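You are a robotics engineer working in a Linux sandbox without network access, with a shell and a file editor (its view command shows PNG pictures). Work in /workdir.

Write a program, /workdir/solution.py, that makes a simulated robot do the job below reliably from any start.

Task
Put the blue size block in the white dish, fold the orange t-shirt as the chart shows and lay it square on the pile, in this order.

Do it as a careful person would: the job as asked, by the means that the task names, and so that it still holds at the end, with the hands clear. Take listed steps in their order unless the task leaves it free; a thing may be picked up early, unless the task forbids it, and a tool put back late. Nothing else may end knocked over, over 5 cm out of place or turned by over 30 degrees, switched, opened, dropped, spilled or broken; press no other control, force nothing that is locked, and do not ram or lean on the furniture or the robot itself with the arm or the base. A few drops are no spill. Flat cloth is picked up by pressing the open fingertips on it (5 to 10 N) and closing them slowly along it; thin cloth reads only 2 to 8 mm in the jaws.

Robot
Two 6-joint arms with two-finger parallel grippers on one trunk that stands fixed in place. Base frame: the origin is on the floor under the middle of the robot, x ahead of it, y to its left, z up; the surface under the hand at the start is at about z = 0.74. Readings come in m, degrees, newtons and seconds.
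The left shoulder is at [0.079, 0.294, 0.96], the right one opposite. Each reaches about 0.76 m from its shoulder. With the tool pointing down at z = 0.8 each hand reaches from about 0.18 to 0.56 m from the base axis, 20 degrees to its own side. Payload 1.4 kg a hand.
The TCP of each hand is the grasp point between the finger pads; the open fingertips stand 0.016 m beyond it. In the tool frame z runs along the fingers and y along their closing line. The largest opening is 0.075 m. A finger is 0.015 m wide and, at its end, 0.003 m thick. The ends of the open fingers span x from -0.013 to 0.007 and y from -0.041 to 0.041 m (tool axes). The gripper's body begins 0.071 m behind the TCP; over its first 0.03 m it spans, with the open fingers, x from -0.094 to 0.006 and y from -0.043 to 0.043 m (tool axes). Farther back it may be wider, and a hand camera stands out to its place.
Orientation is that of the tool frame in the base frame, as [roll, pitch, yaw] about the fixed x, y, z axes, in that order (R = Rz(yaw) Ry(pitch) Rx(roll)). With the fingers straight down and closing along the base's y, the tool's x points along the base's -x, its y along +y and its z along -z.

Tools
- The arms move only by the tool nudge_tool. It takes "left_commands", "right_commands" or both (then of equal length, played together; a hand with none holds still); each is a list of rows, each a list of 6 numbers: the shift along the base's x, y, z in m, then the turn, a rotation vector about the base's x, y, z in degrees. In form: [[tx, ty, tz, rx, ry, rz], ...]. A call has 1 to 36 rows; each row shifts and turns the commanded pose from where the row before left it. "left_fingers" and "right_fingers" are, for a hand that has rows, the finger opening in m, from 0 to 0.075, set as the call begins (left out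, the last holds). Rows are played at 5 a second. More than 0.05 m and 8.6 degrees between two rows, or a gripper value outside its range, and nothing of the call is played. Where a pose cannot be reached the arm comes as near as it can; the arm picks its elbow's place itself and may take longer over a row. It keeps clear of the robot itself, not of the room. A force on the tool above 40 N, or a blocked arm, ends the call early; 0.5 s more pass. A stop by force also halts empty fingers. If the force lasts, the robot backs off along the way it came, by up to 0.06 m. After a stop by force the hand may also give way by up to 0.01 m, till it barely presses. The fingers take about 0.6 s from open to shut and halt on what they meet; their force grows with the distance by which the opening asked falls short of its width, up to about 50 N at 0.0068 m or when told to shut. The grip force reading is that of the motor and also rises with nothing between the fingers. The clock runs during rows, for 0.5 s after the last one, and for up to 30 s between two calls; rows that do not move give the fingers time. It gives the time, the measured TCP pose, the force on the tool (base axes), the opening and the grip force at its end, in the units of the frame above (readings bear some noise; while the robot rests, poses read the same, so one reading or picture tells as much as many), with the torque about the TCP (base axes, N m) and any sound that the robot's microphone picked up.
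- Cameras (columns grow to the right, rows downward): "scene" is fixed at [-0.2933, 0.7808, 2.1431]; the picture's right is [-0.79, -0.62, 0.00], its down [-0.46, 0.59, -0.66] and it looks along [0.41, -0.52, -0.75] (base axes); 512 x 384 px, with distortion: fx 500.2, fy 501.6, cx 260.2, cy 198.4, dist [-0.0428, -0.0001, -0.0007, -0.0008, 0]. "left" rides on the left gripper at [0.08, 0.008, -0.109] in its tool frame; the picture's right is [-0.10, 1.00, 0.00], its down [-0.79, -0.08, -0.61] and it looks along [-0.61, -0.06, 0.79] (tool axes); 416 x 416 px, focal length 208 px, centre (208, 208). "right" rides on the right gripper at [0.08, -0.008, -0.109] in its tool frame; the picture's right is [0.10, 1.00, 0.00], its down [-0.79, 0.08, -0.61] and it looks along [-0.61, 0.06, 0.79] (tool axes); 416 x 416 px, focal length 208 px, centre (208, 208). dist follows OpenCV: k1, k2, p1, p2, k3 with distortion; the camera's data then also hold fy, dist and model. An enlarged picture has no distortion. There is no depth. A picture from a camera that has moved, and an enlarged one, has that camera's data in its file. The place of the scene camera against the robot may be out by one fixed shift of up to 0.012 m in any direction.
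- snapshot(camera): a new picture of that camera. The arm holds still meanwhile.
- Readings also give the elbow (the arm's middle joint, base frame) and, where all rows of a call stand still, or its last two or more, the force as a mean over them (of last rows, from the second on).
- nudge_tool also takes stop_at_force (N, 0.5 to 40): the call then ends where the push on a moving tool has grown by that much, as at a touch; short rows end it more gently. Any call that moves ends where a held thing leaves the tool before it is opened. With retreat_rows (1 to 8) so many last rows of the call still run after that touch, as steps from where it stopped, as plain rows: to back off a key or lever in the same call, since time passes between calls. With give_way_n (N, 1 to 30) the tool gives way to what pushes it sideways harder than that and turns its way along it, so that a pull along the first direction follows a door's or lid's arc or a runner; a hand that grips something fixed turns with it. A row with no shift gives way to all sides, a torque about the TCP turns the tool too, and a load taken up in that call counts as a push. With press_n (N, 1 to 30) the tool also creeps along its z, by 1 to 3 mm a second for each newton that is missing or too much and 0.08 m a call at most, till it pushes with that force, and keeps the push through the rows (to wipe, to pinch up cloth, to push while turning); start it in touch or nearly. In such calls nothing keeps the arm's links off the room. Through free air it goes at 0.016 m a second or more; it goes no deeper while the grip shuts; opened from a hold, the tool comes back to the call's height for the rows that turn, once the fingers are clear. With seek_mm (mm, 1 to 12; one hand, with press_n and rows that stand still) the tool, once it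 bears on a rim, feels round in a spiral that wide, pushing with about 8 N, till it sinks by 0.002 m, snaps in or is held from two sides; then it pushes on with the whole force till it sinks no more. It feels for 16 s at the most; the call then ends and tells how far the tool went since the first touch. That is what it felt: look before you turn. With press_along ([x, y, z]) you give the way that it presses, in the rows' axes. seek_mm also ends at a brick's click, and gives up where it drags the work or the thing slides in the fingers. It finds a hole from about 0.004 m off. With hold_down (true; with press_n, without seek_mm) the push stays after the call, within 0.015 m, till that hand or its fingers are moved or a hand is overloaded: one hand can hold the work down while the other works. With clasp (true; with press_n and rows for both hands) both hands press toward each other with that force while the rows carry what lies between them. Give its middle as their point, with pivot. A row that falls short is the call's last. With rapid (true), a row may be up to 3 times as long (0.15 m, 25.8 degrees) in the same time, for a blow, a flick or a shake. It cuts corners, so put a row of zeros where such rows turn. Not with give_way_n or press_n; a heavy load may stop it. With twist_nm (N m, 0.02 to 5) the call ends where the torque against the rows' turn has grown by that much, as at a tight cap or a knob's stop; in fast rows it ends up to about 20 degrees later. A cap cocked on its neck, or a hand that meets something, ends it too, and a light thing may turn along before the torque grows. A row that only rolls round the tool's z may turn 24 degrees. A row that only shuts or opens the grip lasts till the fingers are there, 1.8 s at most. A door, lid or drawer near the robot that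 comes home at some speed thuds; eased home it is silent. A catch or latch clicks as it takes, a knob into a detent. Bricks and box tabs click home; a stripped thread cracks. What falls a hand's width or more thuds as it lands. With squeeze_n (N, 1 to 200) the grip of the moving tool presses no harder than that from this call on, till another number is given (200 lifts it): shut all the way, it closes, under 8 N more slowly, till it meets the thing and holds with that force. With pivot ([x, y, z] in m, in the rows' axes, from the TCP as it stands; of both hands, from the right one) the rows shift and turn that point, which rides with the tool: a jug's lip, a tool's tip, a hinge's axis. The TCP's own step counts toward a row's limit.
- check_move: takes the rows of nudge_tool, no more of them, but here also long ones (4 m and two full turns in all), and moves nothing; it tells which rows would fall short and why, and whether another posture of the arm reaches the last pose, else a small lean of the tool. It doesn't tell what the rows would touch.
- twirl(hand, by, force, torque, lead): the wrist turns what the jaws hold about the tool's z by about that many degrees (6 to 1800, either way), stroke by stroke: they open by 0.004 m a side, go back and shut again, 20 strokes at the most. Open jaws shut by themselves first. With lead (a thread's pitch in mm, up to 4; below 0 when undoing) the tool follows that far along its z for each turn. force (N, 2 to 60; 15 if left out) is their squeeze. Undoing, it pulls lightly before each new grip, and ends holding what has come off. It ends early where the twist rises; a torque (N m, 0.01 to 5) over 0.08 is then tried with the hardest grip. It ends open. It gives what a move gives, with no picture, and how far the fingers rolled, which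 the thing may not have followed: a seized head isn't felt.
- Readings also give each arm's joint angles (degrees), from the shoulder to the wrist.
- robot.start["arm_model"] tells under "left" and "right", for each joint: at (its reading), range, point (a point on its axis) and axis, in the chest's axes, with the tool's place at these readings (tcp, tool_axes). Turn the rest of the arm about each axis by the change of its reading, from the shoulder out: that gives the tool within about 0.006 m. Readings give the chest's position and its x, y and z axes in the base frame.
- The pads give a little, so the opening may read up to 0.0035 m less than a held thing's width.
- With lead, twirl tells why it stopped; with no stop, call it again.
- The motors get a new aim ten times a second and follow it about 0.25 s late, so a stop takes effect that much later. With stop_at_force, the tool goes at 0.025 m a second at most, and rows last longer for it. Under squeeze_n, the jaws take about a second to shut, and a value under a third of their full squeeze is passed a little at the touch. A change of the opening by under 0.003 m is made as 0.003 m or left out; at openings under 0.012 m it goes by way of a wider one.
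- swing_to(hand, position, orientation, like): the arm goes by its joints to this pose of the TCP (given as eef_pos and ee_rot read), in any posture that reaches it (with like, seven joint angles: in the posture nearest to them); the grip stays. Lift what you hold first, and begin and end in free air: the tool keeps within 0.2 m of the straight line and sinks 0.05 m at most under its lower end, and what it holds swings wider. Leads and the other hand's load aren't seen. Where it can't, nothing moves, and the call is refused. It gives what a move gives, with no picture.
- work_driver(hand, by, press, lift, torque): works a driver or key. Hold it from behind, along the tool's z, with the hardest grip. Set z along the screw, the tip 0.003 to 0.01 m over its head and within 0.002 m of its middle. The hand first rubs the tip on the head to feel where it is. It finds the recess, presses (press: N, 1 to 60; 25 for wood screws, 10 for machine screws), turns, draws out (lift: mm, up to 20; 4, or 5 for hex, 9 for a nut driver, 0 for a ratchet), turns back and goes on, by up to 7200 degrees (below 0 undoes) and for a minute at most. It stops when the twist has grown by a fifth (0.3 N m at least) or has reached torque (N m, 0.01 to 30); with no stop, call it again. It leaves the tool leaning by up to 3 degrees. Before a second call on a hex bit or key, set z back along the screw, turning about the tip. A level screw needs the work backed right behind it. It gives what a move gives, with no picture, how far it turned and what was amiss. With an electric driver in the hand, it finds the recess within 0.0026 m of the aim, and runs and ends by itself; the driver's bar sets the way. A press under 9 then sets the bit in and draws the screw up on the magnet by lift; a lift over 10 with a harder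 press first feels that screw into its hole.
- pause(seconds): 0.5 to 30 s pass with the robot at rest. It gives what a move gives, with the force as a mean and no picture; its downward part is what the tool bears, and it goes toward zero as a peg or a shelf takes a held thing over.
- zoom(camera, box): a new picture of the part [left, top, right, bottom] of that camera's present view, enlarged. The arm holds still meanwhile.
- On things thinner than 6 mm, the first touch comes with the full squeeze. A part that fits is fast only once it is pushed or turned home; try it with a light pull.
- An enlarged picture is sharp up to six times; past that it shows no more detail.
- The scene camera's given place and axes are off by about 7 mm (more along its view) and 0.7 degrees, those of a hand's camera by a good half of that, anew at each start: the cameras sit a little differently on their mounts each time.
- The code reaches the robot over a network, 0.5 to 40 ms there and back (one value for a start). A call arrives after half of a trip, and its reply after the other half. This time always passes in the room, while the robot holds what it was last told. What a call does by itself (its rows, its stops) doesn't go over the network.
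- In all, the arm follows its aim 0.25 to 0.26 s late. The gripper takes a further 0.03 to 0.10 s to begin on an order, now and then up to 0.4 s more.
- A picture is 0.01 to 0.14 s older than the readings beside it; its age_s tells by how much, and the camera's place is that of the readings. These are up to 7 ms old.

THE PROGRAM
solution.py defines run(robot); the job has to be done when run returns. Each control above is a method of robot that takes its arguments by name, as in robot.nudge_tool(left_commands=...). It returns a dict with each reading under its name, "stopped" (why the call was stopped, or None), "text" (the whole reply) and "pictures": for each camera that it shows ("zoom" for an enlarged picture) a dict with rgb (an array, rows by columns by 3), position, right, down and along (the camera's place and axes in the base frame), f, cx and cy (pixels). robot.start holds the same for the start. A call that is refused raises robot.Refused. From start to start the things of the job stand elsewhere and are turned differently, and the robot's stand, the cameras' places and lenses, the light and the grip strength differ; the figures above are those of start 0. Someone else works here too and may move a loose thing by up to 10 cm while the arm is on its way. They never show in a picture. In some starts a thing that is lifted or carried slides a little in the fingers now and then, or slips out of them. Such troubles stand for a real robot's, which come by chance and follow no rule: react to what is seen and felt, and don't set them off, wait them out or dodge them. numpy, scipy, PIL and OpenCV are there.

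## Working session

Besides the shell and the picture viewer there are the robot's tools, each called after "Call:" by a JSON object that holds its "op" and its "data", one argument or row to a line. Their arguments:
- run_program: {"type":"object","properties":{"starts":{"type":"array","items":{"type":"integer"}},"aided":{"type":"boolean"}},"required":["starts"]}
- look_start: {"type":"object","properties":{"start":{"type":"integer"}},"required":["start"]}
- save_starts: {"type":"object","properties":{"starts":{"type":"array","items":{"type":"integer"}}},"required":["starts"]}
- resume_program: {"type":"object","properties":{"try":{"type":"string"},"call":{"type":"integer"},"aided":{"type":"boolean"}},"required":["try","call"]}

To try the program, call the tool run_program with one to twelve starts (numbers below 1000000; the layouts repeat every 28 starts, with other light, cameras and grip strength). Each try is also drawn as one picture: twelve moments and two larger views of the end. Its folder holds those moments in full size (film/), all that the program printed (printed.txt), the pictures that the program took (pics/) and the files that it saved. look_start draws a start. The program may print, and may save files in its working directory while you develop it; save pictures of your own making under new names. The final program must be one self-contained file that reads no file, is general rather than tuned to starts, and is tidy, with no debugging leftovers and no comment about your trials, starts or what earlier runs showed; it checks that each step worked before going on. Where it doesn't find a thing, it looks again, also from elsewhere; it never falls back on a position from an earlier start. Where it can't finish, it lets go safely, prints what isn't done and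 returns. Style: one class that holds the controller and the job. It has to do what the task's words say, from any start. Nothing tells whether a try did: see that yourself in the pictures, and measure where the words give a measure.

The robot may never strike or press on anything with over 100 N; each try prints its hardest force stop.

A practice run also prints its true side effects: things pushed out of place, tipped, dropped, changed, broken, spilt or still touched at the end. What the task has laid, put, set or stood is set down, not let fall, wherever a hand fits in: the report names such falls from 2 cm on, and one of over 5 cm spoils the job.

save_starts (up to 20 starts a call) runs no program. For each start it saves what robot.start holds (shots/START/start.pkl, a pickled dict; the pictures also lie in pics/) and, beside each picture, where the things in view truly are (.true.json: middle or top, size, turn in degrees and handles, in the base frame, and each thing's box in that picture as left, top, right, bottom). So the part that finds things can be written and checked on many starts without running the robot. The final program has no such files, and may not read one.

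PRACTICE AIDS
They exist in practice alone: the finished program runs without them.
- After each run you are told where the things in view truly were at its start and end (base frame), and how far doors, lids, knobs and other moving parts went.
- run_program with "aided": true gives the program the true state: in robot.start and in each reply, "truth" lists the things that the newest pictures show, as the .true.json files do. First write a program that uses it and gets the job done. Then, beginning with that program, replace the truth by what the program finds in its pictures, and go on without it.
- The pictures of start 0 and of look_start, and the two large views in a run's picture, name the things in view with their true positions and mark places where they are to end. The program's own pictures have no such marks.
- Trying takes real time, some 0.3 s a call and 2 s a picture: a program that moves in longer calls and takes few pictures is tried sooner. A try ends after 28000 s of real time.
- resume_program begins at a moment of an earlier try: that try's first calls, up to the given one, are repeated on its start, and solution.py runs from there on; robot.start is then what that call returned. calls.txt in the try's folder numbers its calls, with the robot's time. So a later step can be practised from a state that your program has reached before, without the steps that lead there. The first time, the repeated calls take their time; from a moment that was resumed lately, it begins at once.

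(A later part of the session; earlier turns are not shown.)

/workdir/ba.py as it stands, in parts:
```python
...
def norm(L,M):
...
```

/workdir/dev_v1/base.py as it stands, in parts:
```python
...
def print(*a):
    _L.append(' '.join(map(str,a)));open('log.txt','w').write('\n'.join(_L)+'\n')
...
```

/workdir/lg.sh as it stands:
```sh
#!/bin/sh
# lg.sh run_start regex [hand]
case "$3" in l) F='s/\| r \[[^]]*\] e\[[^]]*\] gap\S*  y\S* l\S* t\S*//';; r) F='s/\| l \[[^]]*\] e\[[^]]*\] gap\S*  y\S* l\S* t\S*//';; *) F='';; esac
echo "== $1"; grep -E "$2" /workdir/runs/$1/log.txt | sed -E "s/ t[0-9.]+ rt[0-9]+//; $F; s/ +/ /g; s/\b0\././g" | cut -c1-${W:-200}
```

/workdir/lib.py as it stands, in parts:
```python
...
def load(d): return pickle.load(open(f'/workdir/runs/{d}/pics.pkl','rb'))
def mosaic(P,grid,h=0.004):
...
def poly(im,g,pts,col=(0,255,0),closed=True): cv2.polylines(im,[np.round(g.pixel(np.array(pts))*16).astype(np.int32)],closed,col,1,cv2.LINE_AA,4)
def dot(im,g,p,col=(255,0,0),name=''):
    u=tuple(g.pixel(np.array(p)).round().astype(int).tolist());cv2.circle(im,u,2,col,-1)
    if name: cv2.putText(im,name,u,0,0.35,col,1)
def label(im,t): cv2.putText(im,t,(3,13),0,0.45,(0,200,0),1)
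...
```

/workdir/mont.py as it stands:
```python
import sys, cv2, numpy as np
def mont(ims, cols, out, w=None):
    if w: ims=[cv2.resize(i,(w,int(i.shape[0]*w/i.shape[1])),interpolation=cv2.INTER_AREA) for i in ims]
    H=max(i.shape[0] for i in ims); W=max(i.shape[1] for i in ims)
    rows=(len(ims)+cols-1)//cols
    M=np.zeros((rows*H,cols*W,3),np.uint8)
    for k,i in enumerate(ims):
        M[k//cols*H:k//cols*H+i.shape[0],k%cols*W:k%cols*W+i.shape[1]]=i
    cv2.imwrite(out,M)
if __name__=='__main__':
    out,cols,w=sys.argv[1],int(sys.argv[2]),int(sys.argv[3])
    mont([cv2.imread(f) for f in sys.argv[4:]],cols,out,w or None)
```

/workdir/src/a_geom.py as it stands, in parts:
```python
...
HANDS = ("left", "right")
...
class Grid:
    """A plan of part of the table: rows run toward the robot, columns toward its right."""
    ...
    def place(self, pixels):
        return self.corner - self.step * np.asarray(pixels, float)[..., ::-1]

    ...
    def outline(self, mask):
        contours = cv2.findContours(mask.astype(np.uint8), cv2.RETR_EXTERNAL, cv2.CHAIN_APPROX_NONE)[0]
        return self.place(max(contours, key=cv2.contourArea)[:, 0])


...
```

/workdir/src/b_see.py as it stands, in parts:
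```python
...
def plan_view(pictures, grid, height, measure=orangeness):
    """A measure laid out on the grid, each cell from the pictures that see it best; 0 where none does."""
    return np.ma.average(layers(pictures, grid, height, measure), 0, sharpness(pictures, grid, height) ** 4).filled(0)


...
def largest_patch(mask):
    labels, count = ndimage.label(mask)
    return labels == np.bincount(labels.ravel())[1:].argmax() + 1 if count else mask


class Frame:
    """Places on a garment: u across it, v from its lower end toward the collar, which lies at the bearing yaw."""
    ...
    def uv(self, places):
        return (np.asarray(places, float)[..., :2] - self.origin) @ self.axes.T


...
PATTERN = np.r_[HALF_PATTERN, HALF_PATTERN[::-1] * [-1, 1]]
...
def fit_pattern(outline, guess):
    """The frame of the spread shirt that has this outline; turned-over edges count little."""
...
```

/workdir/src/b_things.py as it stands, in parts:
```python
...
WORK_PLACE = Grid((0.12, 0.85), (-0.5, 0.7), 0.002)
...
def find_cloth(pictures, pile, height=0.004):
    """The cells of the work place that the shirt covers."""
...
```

View /workdir/v/a.png

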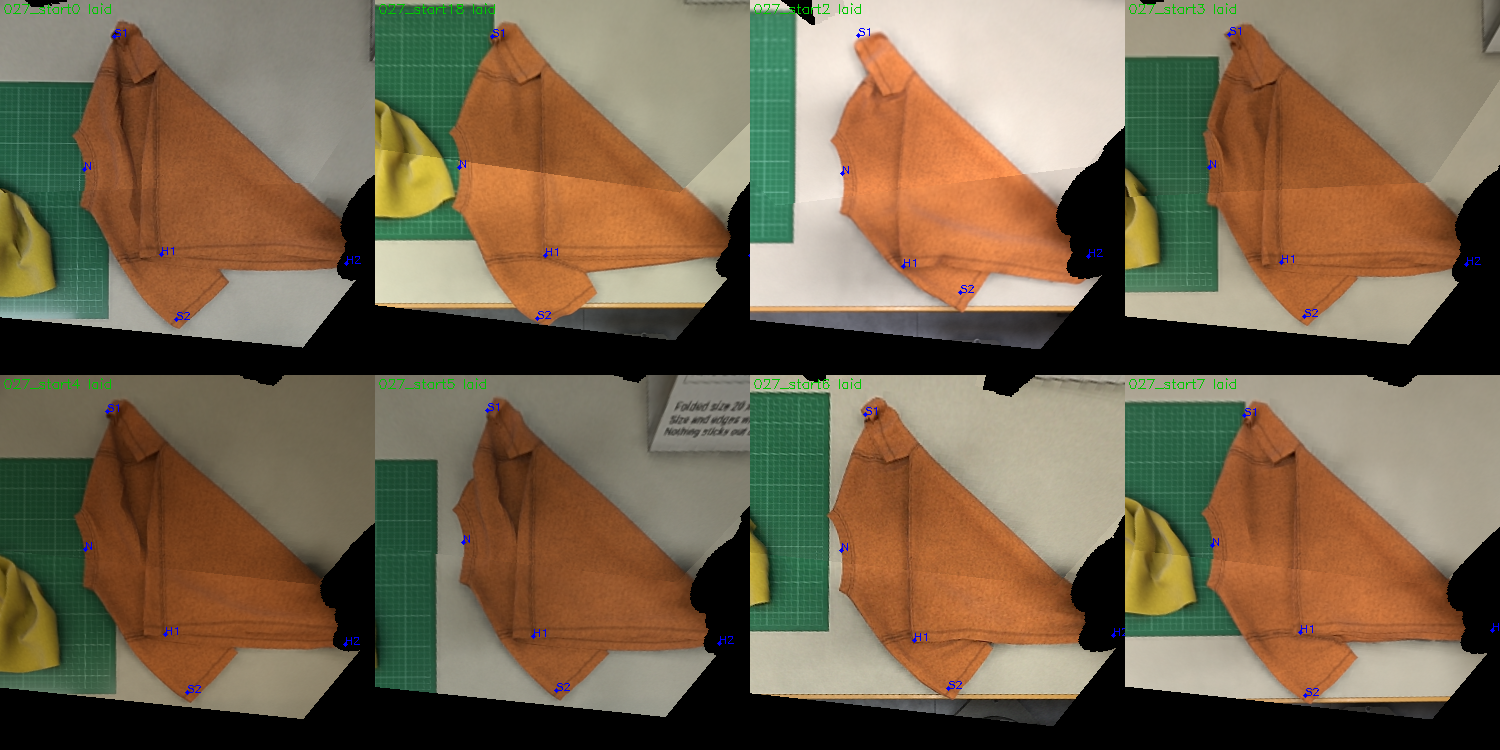

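View /workdir/v/b.png

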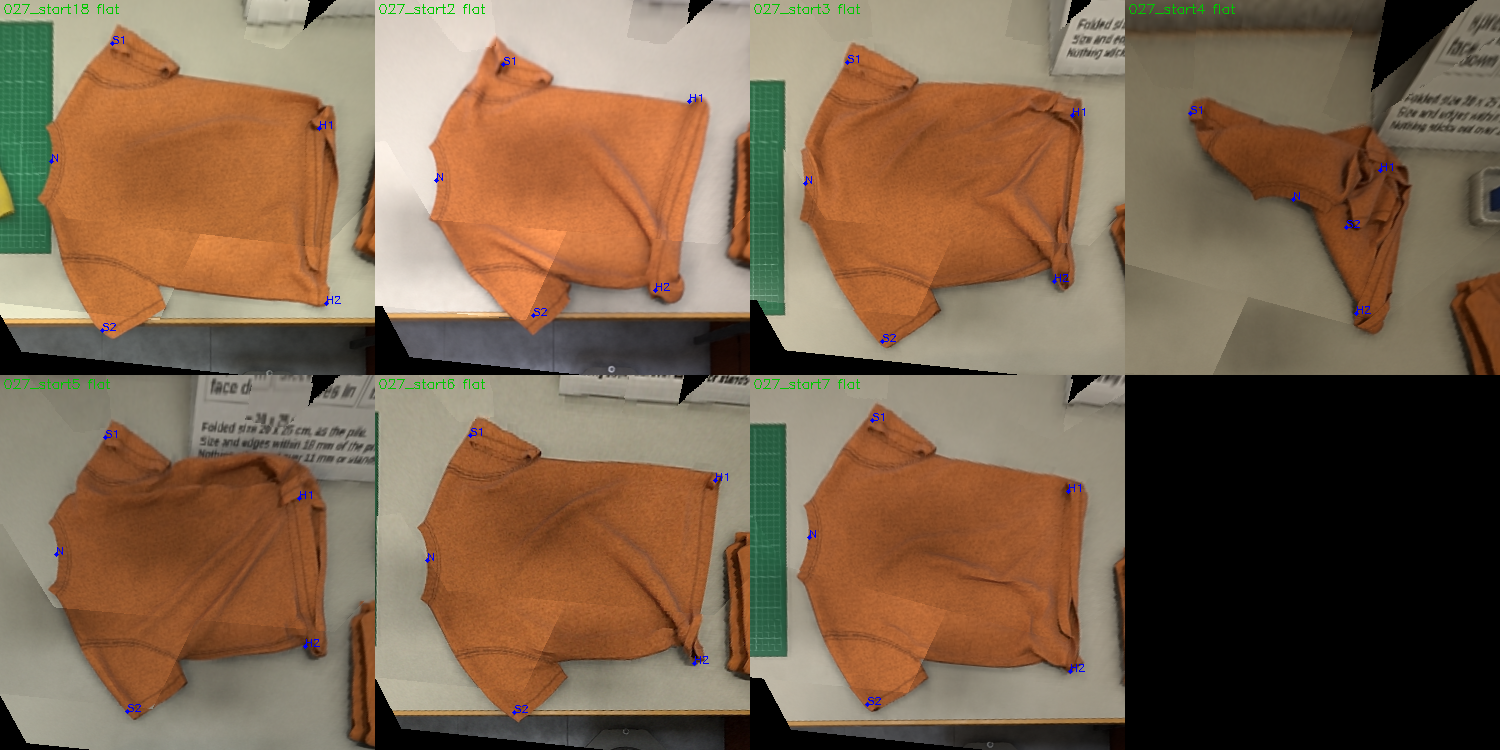

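```bash
cd /workdir && python3 t3.py v/a.png 0.0016 4 027:one && python3 t3.py v/b.png 0.0016 4 027:strip; for s in 0 2 3 4 5 6 7 18; do W=220 ./lg.sh 027_start$s " (near|far) " | head -12; done 2>/dev/null | head -60
```

```text
== 027_start0
#69 H1 | l [.621 .162 .757] e[0 0 0] gap2.5 y-43 l21 t5 | r [.341 .137 .759] e[0 0 0] gap2.1 y49 l14 t4 out of reach left hand out of reach, approached as far as the arm can: row 22 (row 22: the arm would meet the other 
== 027_start2
#91 near | l [.297 .288 .742] e[ 1 1 10] gap34.8 y-84 l0 t-0 | r [.31 .035 .746] e[ 1 2 13] gap34.5 y95 l0 t-0 
#92 near | l [.298 .289 .743] e[2 1 8] gap4.1 y-85 l-1 t0 | r [.312 .035 .746] e[4 3 8] gap3.5 y95 l-0 t-1 
#93 near | l [.264 .363 .753] e[1 1 0] gap4.1 y-85 l-0 t0 | r [.244 .108 .755] e[2 0 1] gap3.5 y94 l0 t2 
#94 near | l [.385 .33 .755] e[-2 2 1] gap4.1 y-85 l-0 t-0 | r [.392 .105 .757] e[-4 3 2] gap3.5 y96 l6 t-5 
#95 near | l [.387 .331 .84 ] e[-1 3 -3] gap30.2 y-85 l-0 t-0 | r [.426 .102 .842] e[ 0 1 -3] gap29.6 y97 l10 t-11 
#109 far | l [.664 .3 .744] e[ 6 1 12] gap35.4 y-0 l28 t0 | r [.581 .014 .743] e[ 6 2 10] gap35.1 y31 l29 t0 
#110 far | l [.665 .299 .745] e[6 0 7] gap2.3 y-0 l28 t0 | r [.58 .015 .744] e[5 4 7] gap5.2 y31 l29 t0 
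#111 far | l [.388 .328 .759] e[ 5 -1 5] gap2.3 y0 l28 t0 | r [.415 .022 .761] e[3 3 6] gap5.2 y31 l29 t0 
#112 far | l [.383 .327 .842] e[ 1 -2 -2] gap30.2 y0 l27 t-0 | r [.381 .016 .839] e[-1 -3 -5] gap30.2 y31 l27 t-0 
== 027_start3
#79 near | l [.253 .389 .743] e[1 2 9] gap34.8 y-88 l-0 t0 | r [.336 .111 .748] e[ 0 2 15] gap35.0 y91 l3 t-1 
#80 near | l [.253 .393 .743] e[1 6 7] gap2.4 y-88 l-1 t0 | r [.338 .111 .748] e[2 2 7] gap3.6 y92 l3 t-1 
#81 near | l [.198 .448 .753] e[ 2 0 -1] gap2.4 y-95 l13 t-39 | r [.237 .16 .753] e[ 1 -1 0] gap3.6 y88 l5 t4 
#82 near | l [.464 .397 .753] e[-4 1 -1] gap2.4 y-88 l-0 t-1 | r [.372 .145 .757] e[-2 1 4] gap3.6 y92 l12 t-6 
#83 near | l [.465 .397 .842] e[-2 1 -2] gap30.2 y-88 l-0 t-0 | r [.403 .145 .844] e[0 4 0] gap29.5 y93 l17 t-11 
#97 far | l [.641 .457 .745] e[ 4 2 11] gap34.8 y15 l28 t-0 | r [.623 .118 .755] e[ 6 6 21] gap35.0 y57 l51 t-21 
#98 far | l [.643 .457 .745] e[6 3 7] gap2.9 y15 l29 t-0 | r [.617 .114 .75 ] e[1 2 2] gap1.7 y39 l51 t-3 
#99 far | l [.391 .409 .757] e[5 1 3] gap2.6 y15 l28 t1 | r [.348 .144 .757] e[ 3 -1 3] gap1.7 y37 l50 t-1 
#100 far | l [.384 .405 .842] e[-1 -2 -2] gap29.8 y15 l27 t0 | r [.313 .148 .842] e[-3 -2 -2] gap29.5 y40 l49 t0 
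== 027_start4
#79 near | l [.585 .189 .74 ] e[2 2 8] gap34.7 y-99 l8 t3 | r [.363 .007 .747] e[ 1 3 14] gap35.0 y82 l0 t-0 
#80 near | l [.589 .19 .742] e[5 3 9] gap1.8 y-99 l9 t4 | r [.366 .006 .747] e[3 2 8] gap2.8 y82 l0 t-1 
#81 near | l [.481 .223 .753] e[ 0 1 -1] gap1.8 y-100 l8 t3 | r [.279 .018 .753] e[ 1 0 -1] gap2.8 y82 l-0 t-0 
#82 near | l [.44 .261 .748] e[0 0 0] gap1.8 y-81 l44 t31 | r [.34 .015 .771] e[0 0 0] gap2.8 y82 l-1 t-0 stopped in row 19 (left hand): the force on the tool passed its limit at 52 N (the readings are from after the sto
== 027_start5
#79 near | l [.279 .299 .741] e[1 0 8] gap35.2 y-91 l0 t0 | r [.367 .011 .746] e[ 0 0 13] gap35.0 y88 l1 t-0 
#80 near | l [.28 .302 .741] e[2 2 7] gap2.3 y-91 l-1 t0 | r [.37 .01 .748] e[3 1 8] gap4.4 y88 l0 t-1 
#81 near | l [.189 .361 .754] e[ 3 -2 1] gap2.1 y-112 l29 t-59 | r [.267 .07 .756] e[ 1 -1 2] gap4.4 y88 l0 t-0 
#82 near | l [.454 .337 .756] e[-6 1 3] gap2.1 y-92 l0 t-1 | r [.361 .067 .76 ] e[-3 1 6] gap4.4 y88 l-0 t-0 
#83 near | l [.458 .335 .84 ] e[-2 -1 -3] gap30.0 y-92 l0 t-0 | r [.396 .062 .844] e[ 1 -1 0] gap30.4 y89 l5 t-5 
#97 far | l [.631 .392 .745] e[ 5 1 12] gap35.3 y9 l26 t-0 | r [.631 .071 .753] e[ 8 4 19] gap35.0 y42 l49 t-11 
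#98 far | l [.632 .391 .745] e[5 0 8] gap2.3 y9 l26 t-0 | r [.627 .069 .752] e[3 3 4] gap1.7 y33 l49 t-1 
#99 far | l [.385 .34 .756] e[1 0 2] gap2.3 y9 l26 t-0 | r [.364 .08 .755] e[ 0 -1 1] gap1.7 y33 l48 t0 
#100 far | l [.382 .337 .842] e[-2 -3 -2] gap30.2 y9 l25 t0 | r [.332 .082 .842] e[-1 0 -3] gap29.6 y33 l47 t-0 
#118 strip | l [.507 .04 .742] e[0 0 0] gap52.1 y63 l-3 t0 | r [.394 .029 .75 ] e[0 0 0] gap51.7 y1 l20 t17 out of reach left hand out of reach, approached as far as the arm can: row 1 (row 1: the arm can't take that pos
== 027_start6
#81 near | l [.247 .338 .74 ] e[ 1 -1 7] gap35.1 y-86 l-0 t-0 | r [.319 .044 .744] e[ 1 3 12] gap35.1 y93 l0 t-0 
#82 near | l [.248 .342 .74 ] e[2 3 7] gap2.1 y-87 l-1 t-0 | r [.322 .044 .745] e[3 3 8] gap2.4 y93 l1 t-1 
#83 near | l [.204 .407 .752] e[ 2 -1 -2] gap1.8 y-91 l-3 t-53 | r [.235 .103 .756] e[2 0 2] gap2.4 y88 l-0 t4 
#84 near | l [.451 .364 .752] e[-4 1 -2] gap1.8 y-87 l0 t-0 | r [.383 .092 .759] e[-3 2 6] gap2.4 y93 l3 t-2 
#85 near | l [.451 .362 .837] e[-4 -2 -7] gap30.0 y-87 l-0 t-0 | r [.415 .088 .844] e[0 1 0] gap30.3 y94 l8 t-8 
#101 far | l [.638 .381 .745] e[ 5 0 12] gap35.1 y8 l26 t-0 | r [.511 .032 .744] e[ 3 2 11] gap34.8 y36 l26 t-0 
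#102 far | l [.638 .381 .746] e[ 5 -2 8] gap2.7 y8 l27 t-0 | r [.511 .033 .744] e[3 4 8] gap2.4 y36 l26 t0 
#103 far | l [.4 .369 .755] e[3 0 1] gap2.7 y8 l25 t-0 | r [.457 .034 .752] e[ 0 1 -1] gap2.4 y36 l25 t0 
#104 far | l [.396 .368 .841] e[-1 -1 -3] gap29.7 y8 l25 t-0 | r [.427 .035 .841] e[ 0 -1 -3] gap30.3 y37 l25 t0 
== 027_start7
#78 near | l [.266 .312 .741] e[0 0 8] gap34.7 y-94 l-0 t0 | r [.323 .002 .744] e[ 2 1 11] gap35.0 y85 l0 t-0 
#79 near | l [.268 .315 .741] e[2 3 7] gap4.4 y-94 l-1 t0 | r [.323 .002 .745] e[2 1 7] gap3.4 y86 l0 t-0 
#80 near | l [.187 .341 .753] e[ 2 -1 -1] gap2.4 y-113 l39 t-60 | r [.251 .032 .752] e[ 0 -2 -1] gap3.4 y86 l-0 t0 
#81 near | l [.453 .319 .754] e[-5 1 0] gap2.4 y-94 l0 t-1 | r [.382 .03 .757] e[-3 1 3] gap3.4 y86 l-0 t-0 
#82 near | l [.457 .319 .842] e[-2 1 -2] gap30.3 y-94 l0 t-0 | r [.412 .029 .841] e[-2 1 -3] gap29.6 y86 l3 t-3 
#97 far | l [.632 .348 .744] e[ 4 2 11] gap35.0 y4 l26 t-0 | r [.623 .009 .746] e[ 5 2 12] gap35.0 y23 l41 t-0 
#98 far | l [.633 .349 .745] e[5 2 8] gap3.1 y4 l26 t0 | r [.622 .009 .746] e[5 2 7] gap2.4 y23 l41 t-0 
#99 far | l [.391 .321 .757] e[1 1 3] gap3.1 y5 l26 t-0 | r [.376 .017 .757] e[2 2 3] gap2.4 y24 l40 t0 
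#100 far | l [.387 .32 .843] e[-3 0 -2] gap30.3 y5 l25 t-0 | r [.344 .017 .843] e[ 0 0 -1] gap30.3 y24 l39 t-0 
== 027_start18
#78 near | l [.298 .485 .743] e[ 2 4 10] gap34.9 y-89 l-10 t0 | r [.314 .126 .747] e[ 1 3 14] gap34.6 y85 l3 t-0 
```

View /workdir/v/a.png

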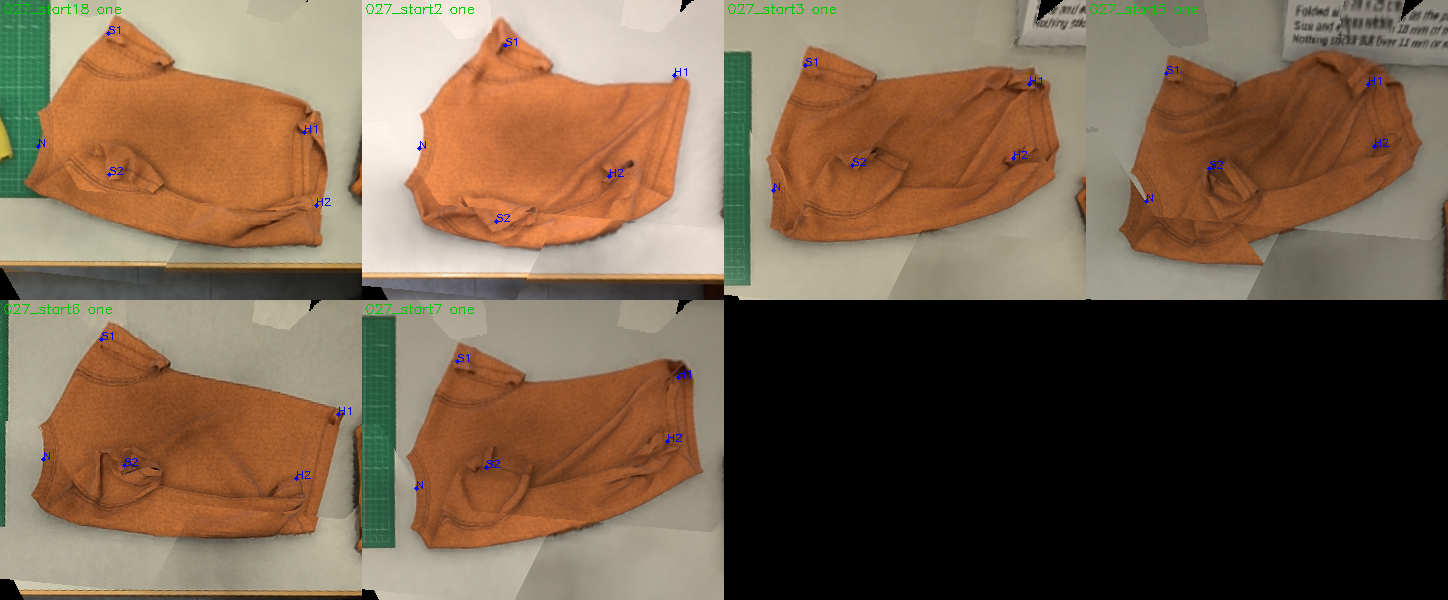

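View /workdir/v/b.png

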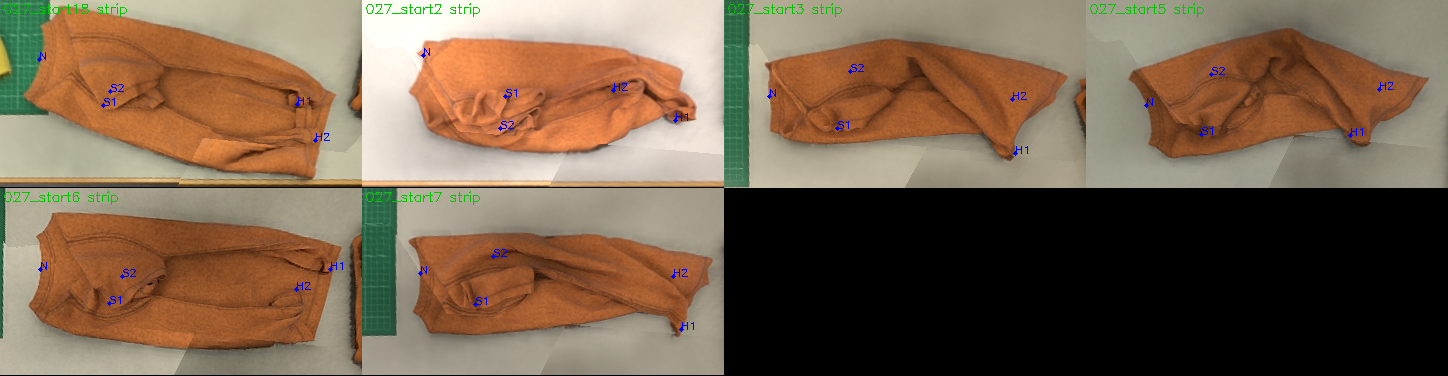

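```bash
cd /workdir && cat > t7.py <<'EOF'
"""t7.py out step cols run:tag[:k] ... views in the frame self.shirt of that moment, with the ideal outline; k-th group of pictures"""
from lib import *
out,step,cols=sys.argv[1],float(sys.argv[2]),int(sys.argv[3]);ims=[]
class FG(Grid):
    def __init__(s,F,u,v,step):
        s.F=F;s.c=np.array([u[1],v[1]]);s.step=step;s.shape=(round((u[1]-u[0])/step),round((v[1]-v[0])/step))
        s.places=F.place(s.c-step*np.moveaxis(np.indices(s.shape),0,-1))
    def pixel(s,p): return ((s.c-s.F.uv(p))/s.step)[...,::-1]
def groups(P):
    G=[]
    for p in P:
        if G and p['call']-G[-1][-1]['call']<=3 and len(G[-1])<3: G[-1].append(p)
        else: G.append([p])
    return G
for a in sys.argv[4:]:
    r,tags,*k=a.split(':');k=int(k[0]) if k else 0
    for d in sorted(glob.glob(f'runs/{r}' if 'start' in r else f'runs/{r}_*'),key=lambda d:int(d.split('start')[1]) if os.path.isdir(d) else 0):
      if not os.path.exists(d+'/pics.pkl'): continue
      A=load(d[5:]);ST=pickle.load(open(d+'/states.pkl','rb'))
      for tag in tags.split(','):
        G=groups([p for p in A if p['tag']==tag and p['hand'] in HANDS])
        if len(G)<=k or not G: continue
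        P=G[k];c=min([n for n in ST if n>=P[-1]['call']]);F=Frame(*ST[c]['state']['shirt'][1:])
        u,v={'flat':((-.29,.29),(-.04,.53)),'one':((-.15,.29),(-.04,.53)),'packet':((-.15,.15),(-.05,.3))}.get(tag,((-.15,.15),(-.04,.53)))
        g=FG(F,u,v,step);im=mosaic(P,g,0.005)
        if tag in('flat','one'): poly(im,g,F.place(PATTERN),(255,255,0))
        L=0.245 if tag=='packet' else 0.484
        poly(im,g,F.place([(-.1,0),(.1,0),(.1,L),(-.1,L)]))
        t=P[-1]['truth'].get('orange t-shirt')
        if t:
            for n,q in zip(['H1','H2','S2','S1','N'],t['own_corners']+[t['neck']]): dot(im,g,q,name=n)
        label(im,d[5:]+' '+tag);ims.append(im)
mont(ims,cols,out)
EOF
python3 t7.py v/a.png 0.0012 3 027:one
```

```text
(no output)
```

View /workdir/v/a.png

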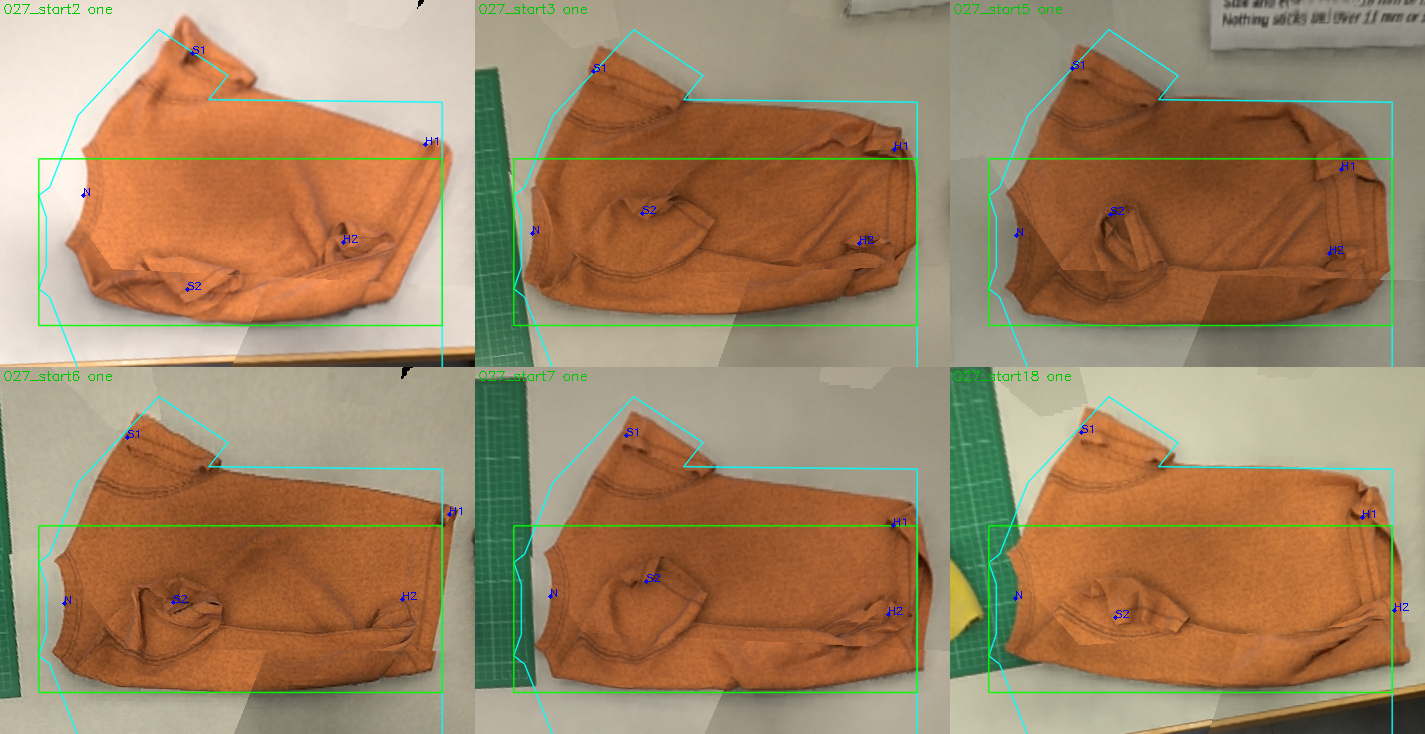

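```bash
cd /workdir && ls runs/023* && python3 - <<'EOF'
from lib import *
for d in ('022_start2','023_start2'):
    A=load(d);print(d,[(p['tag'],p['hand'],p['call']) for p in A])
EOF
cat dev/e14.py; sed -n 1,82p dev/e13.py
```

```text
calls.txt
film
film.png
log.txt
pics
pics.pkl
printed.txt
solution.py
states.pkl
022_start2 [('flat', 'left', 63), ('flat', 'right', 64), ('flat', 'left', 66), ('flat', 'left', 68), ('flat', 'scene', 69), ('one', 'left', 77), ('one', 'right', 78), ('one', 'left', 80), ('one', 'left', 82), ('one', 'scene', 83), ('strip', 'left', 89), ('strip', 'right', 90), ('strip', 'left', 92), ('strip', 'left', 94), ('strip', 'scene', 95), ('halfup', 'right', 100), ('halfup', 'scene', 101), ('packet', 'left', 105), ('packet', 'right', 106), ('packet', 'left', 108), ('packet', 'left', 110), ('packet', 'scene', 111), ('lift', 'zoom', 117), ('turn', 'zoom', 120), ('lay', 'zoom', 123), ('lay', 'zoom', 126), ('done', 'right', 129), ('done', 'left', 130), ('done', 'right', 132), ('done', 'zoom', 134)]
023_start2 [('halfup', 'right', 100), ('halfup', 'scene', 101), ('packet', 'left', 105), ('packet', 'right', 106), ('packet', 'left', 108), ('packet', 'left', 110), ('packet', 'scene', 111), ('lift', 'zoom', 117), ('turn', 'zoom', 120), ('lay', 'zoom', 123), ('lay', 'zoom', 126), ('done', 'right', 129), ('done', 'left', 130), ('done', 'right', 132), ('done', 'zoom', 134)]
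class Exp(Com):
    def band(s,yaw,x=None,y=None):
        g,m=s.mask(s.view(x or 0.42,y or s.ye+0.25));F,W,L=fit_band(g.places[m],yaw);s.say('band',F.origin,F.yaw,W,L);return F,W,L
    def release(s,shift,op):
        s.move(({h:(s.aim[h][0]+shift,s.aim[h][1]) for h in HANDS},0.1),({h:(s.aim[h][0]+shift+0.09*UP,s.aim[h][1]) for h in HANDS},0.25),fingers={h:op for h in HANDS},wait=1)
    def ends(s,F,w,inset,op,yl):
        a=F.yaw-90;P={h:F.place([w*SIDE[h],inset]) for h in HANDS}
        R={'right':leaning(a+90,12)@pointing(a+10,20),'left':leaning(a+90,8)@pointing(a+yl)}
        R=s.level_tools(**{h:(at(P[h],0),R[h]) for h in HANDS})
        s.move(({h:(at(P[h]-[0,0.04*(h=="right")],0.1),R[h]) for h in HANDS},0.25),fingers={h:op for h in HANDS})
        def lv(z): return {h:(at(P[h],z),R[h]) for h in HANDS}
        s.move((lv(0.06),0.25),(lv(0.025),0.15),(lv(-0.003),0.03))
        s.move(fingers={h:0.0 for h in HANDS},rest=3)
        return R
    def half(s,F,L):
        R=s.ends(F,0.066,0.018,0.052,-10)
        def both(v,z): return {h:(at(F.place([0.069*SIDE[h],v]),z),R[h]) for h in HANDS}
        yf=np.clip(s.ye+0.04,0.0,0.065);v0=(yf+0.244-0.39-F.origin[1])
        s.move((both(-0.02,0.075),0.15),(both(v0,0.175),0.15),rest=1)
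        s.tag='halfup';Q=[s.snap('right')];s.scene();vc=F.uv(s.corners()[4])[1]+0.011
        vf=vc-0.246;land=vf+(L-0.246-0.005)-0.04
        s.tag='half'
        s.move((both(vf-0.02,0.175),0.15),(both(vf+0.45*(land-vf),0.145),0.15),(both(vf+0.8*(land-vf),0.075),0.15),(both(land,0.028),0.15))
        s.release(np.r_[0.055*F.axes[1],0],0.02)
    def transfer(s,F,L):
        w=0.078;R=s.ends(F,w,0.016,0.048,-40);b0=F.yaw-90
        t=s.robot.truth['pile'];a=t['yaw']+90;T=Frame(np.array(t['centre'][:2])-0.122*heading(a),a)
        def up(v,z): return {h:(at(F.place([w*SIDE[h],v]),z),R[h]) for h in HANDS}
        s.tag='lift';s.move((up(0.02,0.085),0.15),(up(0.04,0.185),0.15),(up(0.06,0.30),0.15),rest=1);s.zoom(at(F.origin,0.17),0.2)
        end={'left':pointing(a+35),'right':pointing(a+60)}
        def on(v,z): return {h:(at(T.place([-w*SIDE[h],v]),z),end[h]) for h in HANDS}
        c0=F.place([0,0.06]);c1=T.place([0,0.235]);legs=[]
        for f in(0.25,0.5,0.75,1):
            b=b0+f*(a+90-b0);c=c0+f*(c1-c0)
            legs.append(({h:(at(c+w*SIDE[h]*heading(b),0.30),s.between((c,R[h]),(c,end[h]),f)[1]) for h in HANDS},0.15))
        s.tag='turn';s.move(*legs,rest=3);s.zoom(at(c1,0.17),0.2)
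        s.tag='lay';s.move((on(0.22,0.265),0.1),(on(0.16,0.23),0.12),(on(0.09,0.175),0.12));s.zoom(at(T.place([0,0.16]),0.1),0.17)
        s.move((on(0.035,0.105),0.12),(on(0.012,0.06),0.1));s.zoom(at(T.place([0,0.12]),0.06),0.17)
        s.release(np.r_[-0.01*T.axes[1],0],0.03)
        s.tag='done';c=T.place([0,0.12])
        s.look(right=(at(c+[-0.03,-0.03],0.284),pointing(10)),left=(at((0.3,0.3),0.284),pointing(0)))
        s.look(right=(at((0.25,-0.28),0.244),pointing(30)));s.zoom(at(c,0.05),0.15)
    def go(s):
        s.layout();F=Frame([.411,-.013],87.1);L=0.478
        s.tag='hem';s.half(F,L)
        s.tag='packet';F,W,L=s.band(F.yaw,y=s.ye+0.2)
        s.tag='fold';s.transfer(F,L)
class Exp(Com):
    def band(s,yaw,x=None,y=None):
        g,m=s.mask(s.view(x or 0.42,y or s.ye+0.25));F,W,L=fit_band(g.places[m],yaw);s.say('band',F.origin,F.yaw,W,L);return F,W,L
    def arc(s,F,G,R,side,R0=None):
        legs=[]
        for t in np.linspace(0,1,7)[1:]:
            goal={}
            for h,g in G.items():
                half=0.088+0.018*g[1]/0.38
                r=g[0]-half;uu=half+r*np.cos(np.pi*t)
                goal[h]=(at(F.place([uu*side,g[1]]),0.018+0.012*t+0.7*r*np.sin(np.pi*t)),R[h] if R0 is None or t>0.45 else R0[h])
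            legs.append((goal,0.2))
        return legs
    def points(s,F,places,side):
        uv=F.uv(places[places[:,0]>s.edge+0.012]);u=uv[:,0]*side;v=uv[:,1]
        k=np.argmax(u-0.7*v-9*(v>0.1));hem=np.array([u[k]-0.012,v[k]+0.018]);k=np.argmax(u+0.2*v-9*(v<0.2));sl=np.array([u[k]-0.022,v[k]])
        G={'right':hem,'left':sl};s.say('points',G);return G,{h:F.place(g*[side,1]) for h,g in G.items()}
    def drop(s,way):
        sh={'right':np.r_[0.03*way,0],'left':np.zeros(3)}
        s.move(({h:(s.aim[h][0]+sh[h],s.aim[h][1]) for h in HANDS},0.1),({h:(s.aim[h][0]+sh[h]+0.09*UP,s.aim[h][1]) for h in HANDS},0.25),fingers={'right':0.025,'left':0.04},wait=1)
    def near(s,F,places):
        G,P=s.points(F,places,-1);a=F.yaw-90
        R={'right':s.tool('right',P['right'],a+90),'left':s.tool('left',P['left'],a-90)}
        s.grip({h:(P[h],R[h]) for h in G})
        F2=Frame((0.405,max(s.ye+0.045,0.0)),88);R0={h:leaning(180,25)@R[h] for h in G}
        s.move(({h:(at(P[h],0.03),R[h]) for h in G},0.1),({h:(at(F2.place(g*[-1,1]),0.03),R0[h]) for h,g in G.items()},0.15))
        s.move(*s.arc(F2,G,R,-1,R0=R0));s.drop(F2.axes[0]);return F2
    def plough(s,F):
        a,b=F.place([0.035,0.045]),F.place([0.19,0.045]);R=s.tool('right',b,F.yaw-90,25)
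        s.move(({'right':(at(a,0.1),R),'left':(at((0.4,0.38),0.25),pointing(0))},0.25),({'right':(at(a,0.04),R)},0.15),({'right':(at(a,0.021),R)},0.04),({'right':(at(b,0.021),R)},0.08),({'right':(at(b,0.1),R)},0.25),fingers={'right':0.045})
    def far(s,F,places):
        G,P=s.points(F,places,1)
        R={h:s.tool(h,P[h],outward(h,P[h]),25) for h in G}
        s.grip({h:(P[h],R[h]) for h in G})
        s.move(*s.arc(F,G,R,1));s.drop(-F.axes[0])
    def ends(s,F,w,inset,op):
        a=F.yaw-90;P={h:F.place([w*SIDE[h],inset]) for h in HANDS}
        R={'right':s.tool('right',P['right'],a+10,30,toward=35),'left':s.tool('left',P['left'],a-10,28,toward=15)}
        s.move(({h:(at(P[h]-[0,0.06*(h=="right")],0.12),R[h]) for h in HANDS},0.25),fingers={h:op for h in HANDS})
        def lv(z): return {h:(at(P[h],z),R[h]) for h in HANDS}
        s.move((lv(0.08),0.25),(lv(0.04),0.15),(lv(0.012),0.03))
        s.move(fingers={h:0.0 for h in HANDS},rest=3)
        return R
    def half(s,F,L):
        R=s.ends(F,0.068,0.016,0.052)
        def both(v,z,lean): return {h:(at(F.place([0.071*SIDE[h],v]),z),leaning(90,lean*(h=='right'))@R[h]) for h in HANDS}
        yf=np.clip(s.ye+0.04,0.0,0.065);v0=(yf+0.244-0.39-F.origin[1])
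        s.move((both(-0.02,0.09,10),0.15),(both(v0,0.19,25),0.15),rest=1)
        s.tag='halfup';Q=[s.snap('right')];s.scene();vc=F.uv(s.corners()[4])[1]+0.011
        vf=vc-0.246;land=vf+(L-0.246-0.005)-0.048
        s.tag='half'
        s.move((both(vf-0.02,0.19,35),0.15),(both(vf+0.45*(land-vf),0.16,35),0.15),(both(vf+0.8*(land-vf),0.09,30),0.15),(both(land,0.04,25),0.15))
        s.release(HANDS,shift=np.r_[0.055*F.axes[1],0],op=0.02)
    def transfer(s,F,L):
        w=0.078;R=s.ends(F,w,0.014,0.048);b0=F.yaw-90
        t=s.robot.truth['pile'];a=t['yaw']+90;T=Frame(np.array(t['centre'][:2])-0.122*heading(a),a)
        def up(v,z): return {h:(at(F.place([w*SIDE[h],v]),z),R[h]) for h in HANDS}
        s.tag='lift';s.move((up(0.02,0.1),0.15),(up(0.04,0.2),0.15),(up(0.06,0.315),0.15),rest=1);s.zoom(at(F.origin,0.17),0.2)
        end={'left':leaning(a,25)@pointing(min(a+70,62)),'right':leaning(a,25)@pointing(min(a+90,100))}
        def on(v,z): return {h:(at(T.place([-w*SIDE[h],v]),z),end[h]) for h in HANDS}
        c0=F.place([0,0.06]);c1=T.place([0,0.235]);legs=[]
        for f in(0.25,0.5,0.75,1):
            b=b0+f*(a+90-b0);c=c0+f*(c1-c0)
            legs.append(({h:(at(c+w*SIDE[h]*heading(b),0.315),s.between((c,R[h]),(c,end[h]),f)[1]) for h in HANDS},0.15))
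        s.tag='turn';s.move(*legs,rest=3);s.zoom(at(c1,0.17),0.2)
        s.tag='lay';s.move((on(0.22,0.28),0.1),(on(0.16,0.245),0.12),(on(0.09,0.19),0.12));s.zoom(at(T.place([0,0.16]),0.1),0.17)
        s.move((on(0.035,0.12),0.12),(on(0.01,0.075),0.1));s.zoom(at(T.place([0,0.12]),0.06),0.17)
        s.release(HANDS,shift=np.r_[-0.01*T.axes[1],0],op=0.03)
        s.tag='done';c=T.place([0,0.12])
        s.look(right=(at(c+[-0.03,-0.03],0.30),pointing(10)),left=(at((0.3,0.3),0.3),pointing(0)))
        s.look(right=(at((0.25,-0.28),0.26),pointing(30)));s.zoom(at(c,0.05),0.15)
    def go(s):
        s.tag='block';s.block()
        s.tag='flat';P=s.view(s.xs+0.24,s.ye+0.26);g,m=s.mask(P);o=g.outline(m)[::2]
        F=fit_pattern(o,Frame(o.mean(0)-[0,0.26],90));s.say('frame',F.origin,F.yaw)
        s.tag='near';F=s.near(F,g.places[m]);s.plough(F)
        s.tag='one';g,m=s.mask(s.view(0.44,s.ye+0.28))
        s.tag='far';s.far(F,g.places[m])
        s.tag='strip';F,W,L=s.band(F.yaw)
        s.tag='hem';s.half(F,L)
        s.tag='packet';F,W,L=s.band(F.yaw,y=s.ye+0.2)
        s.tag='fold';s.transfer(F,L)
```

```bash
cd /workdir && python3 - <<'EOF'
from lib import *
A=load('023_start2');B=load('022_start2')
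ims=[]
for tag,S,c,r,h in(('strip',B,(0.42,0.23),(.15,.29),0.005),('packet',A,(0.42,0.17),(.15,.18),0.01),('done',A,None,(.17,.16),0.055)):
    P=[p for p in S if p['tag']==tag and p['hand'] in HANDS]
    if c is None: c=P[-1]['truth']['pile']['centre']
    g=Grid((c[0]-r[0],c[0]+r[0]),(c[1]-r[1],c[1]+r[1]),0.0008);im=mosaic(P,g,h);label(im,tag);ims.append(im)
cv2.imwrite('v/a1.png',np.hstack([cv2.copyMakeBorder(i,0,430-i.shape[0],0,0,0) for i in ims]))
Z=[p['rgb'][...,::-1] for p in A if p['hand']=='zoom']
Z=[cv2.resize(z,(315,236)) for z in Z]
top=cv2.imread('v/a1.png');bot=np.hstack(Z);print(top.shape,bot.shape)
W=max(top.shape[1],bot.shape[1]);cv2.imwrite('v/a.png',np.vstack([cv2.copyMakeBorder(i,0,0,0,W-i.shape[1],0) for i in(top,bot)]))
EOF
```

```text
(430, 1575, 3) (236, 1575, 3)
```

View /workdir/v/a.png

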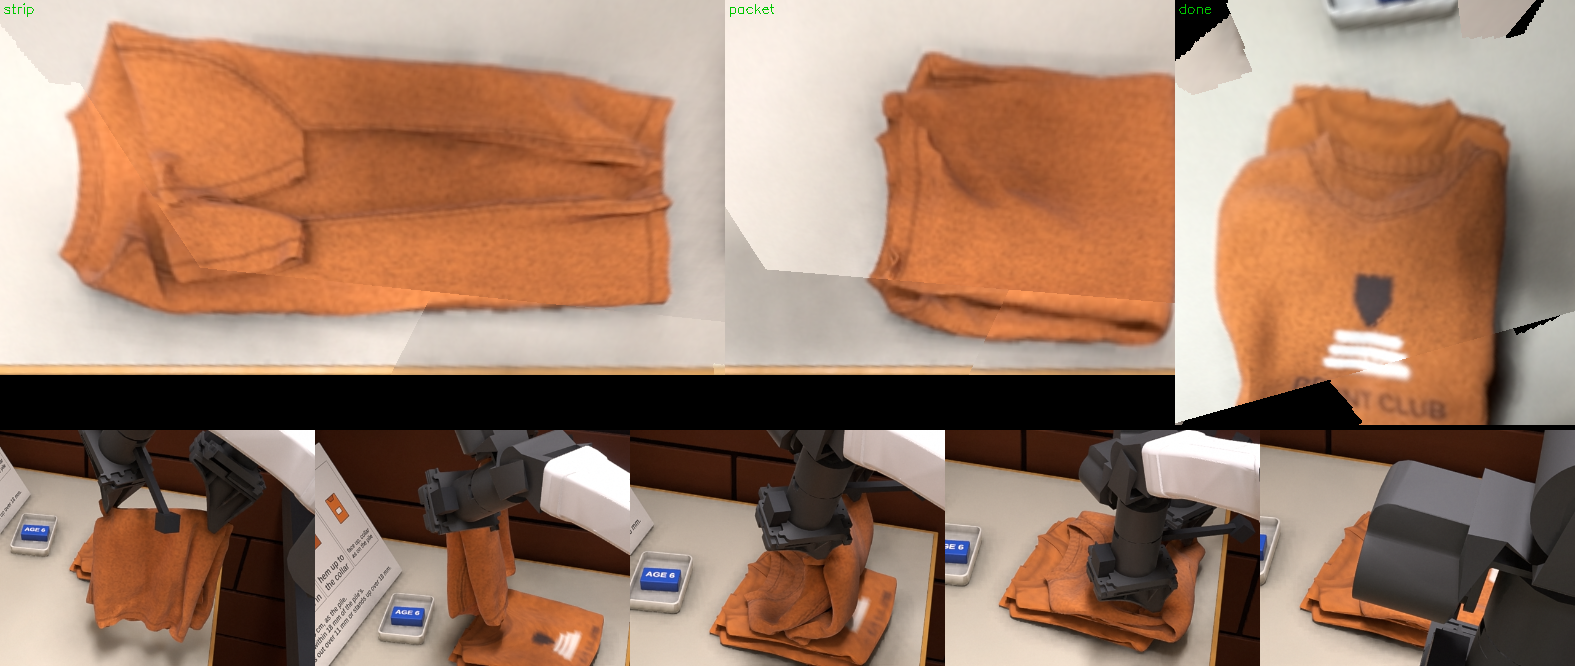

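```bash
cd /workdir && python3 - <<'EOF'
from lib import *
for d in ['022_start2']+[f'027_start{s}' for s in (2,3,5,6,7,18)]:
    A=load(d)
    for tag in('laid','flat'):
        P=[p for p in A if p['tag']==tag and p['hand'] in HANDS]
        if not P: continue
        t=P[-1]['truth']['orange t-shirt'];C=np.array(t['own_corners']+[t['neck']]);D=lambda i,j:round(np.linalg.norm(C[i]-C[j]),3)
        print(d,tag,'H1H2',D(0,1),'H2S2',D(1,2),'H1S1',D(0,3),'S1S2',D(2,3),'NS1',D(4,3),'NS2',D(4,2),'NH1',D(4,0),'NH2',D(4,1),t['size'])
print(t)
A=load('022_start2');P=[p for p in A if p['tag']=='flat' and p['hand'] in HANDS]
g=Grid((0.18,0.8),(-0.08,0.52),0.0012);im=mosaic(P,g,0.004)
m=plan_view(P,WORK_PLACE,0.004)>0.5;m=largest_patch(ndimage.binary_opening(m&(WORK_PLACE.places[...,1]>-0.06),np.ones((7,7))));o=WORK_PLACE.outline(m)[::2]
F=fit_pattern(o,Frame(o.mean(0)-[0,0.26],90));poly(im,g,F.place(PATTERN))
ims=[im]
for s in(6,18):
    A=load(f'027_start{s}');P=[p for p in A if p['tag']=='flat' and p['hand'] in HANDS];ST=pickle.load(open(f'runs/027_start{s}/states.pkl','rb'));st=ST[max(ST)]['state']
    m=find_cloth(P,Frame(*st['pile'][1:]));o=WORK_PLACE.outline(m)[::2];F=fit_pattern(o,Frame(o.mean(0)-[0,0.26],90));c=F.place([0,0.24]);g=Grid((c[0]-.31,c[0]+.31),(c[1]-.3,c[1]+.3),0.0012);im=mosaic(P,g,0.004);poly(im,g,F.place(PATTERN));ims.append(im)
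mont(ims,3,'v/a.png')
EOF
```

```text
Traceback (most recent call last):
  File "<stdin>", line 8, in <module>
KeyError: 'size'
```

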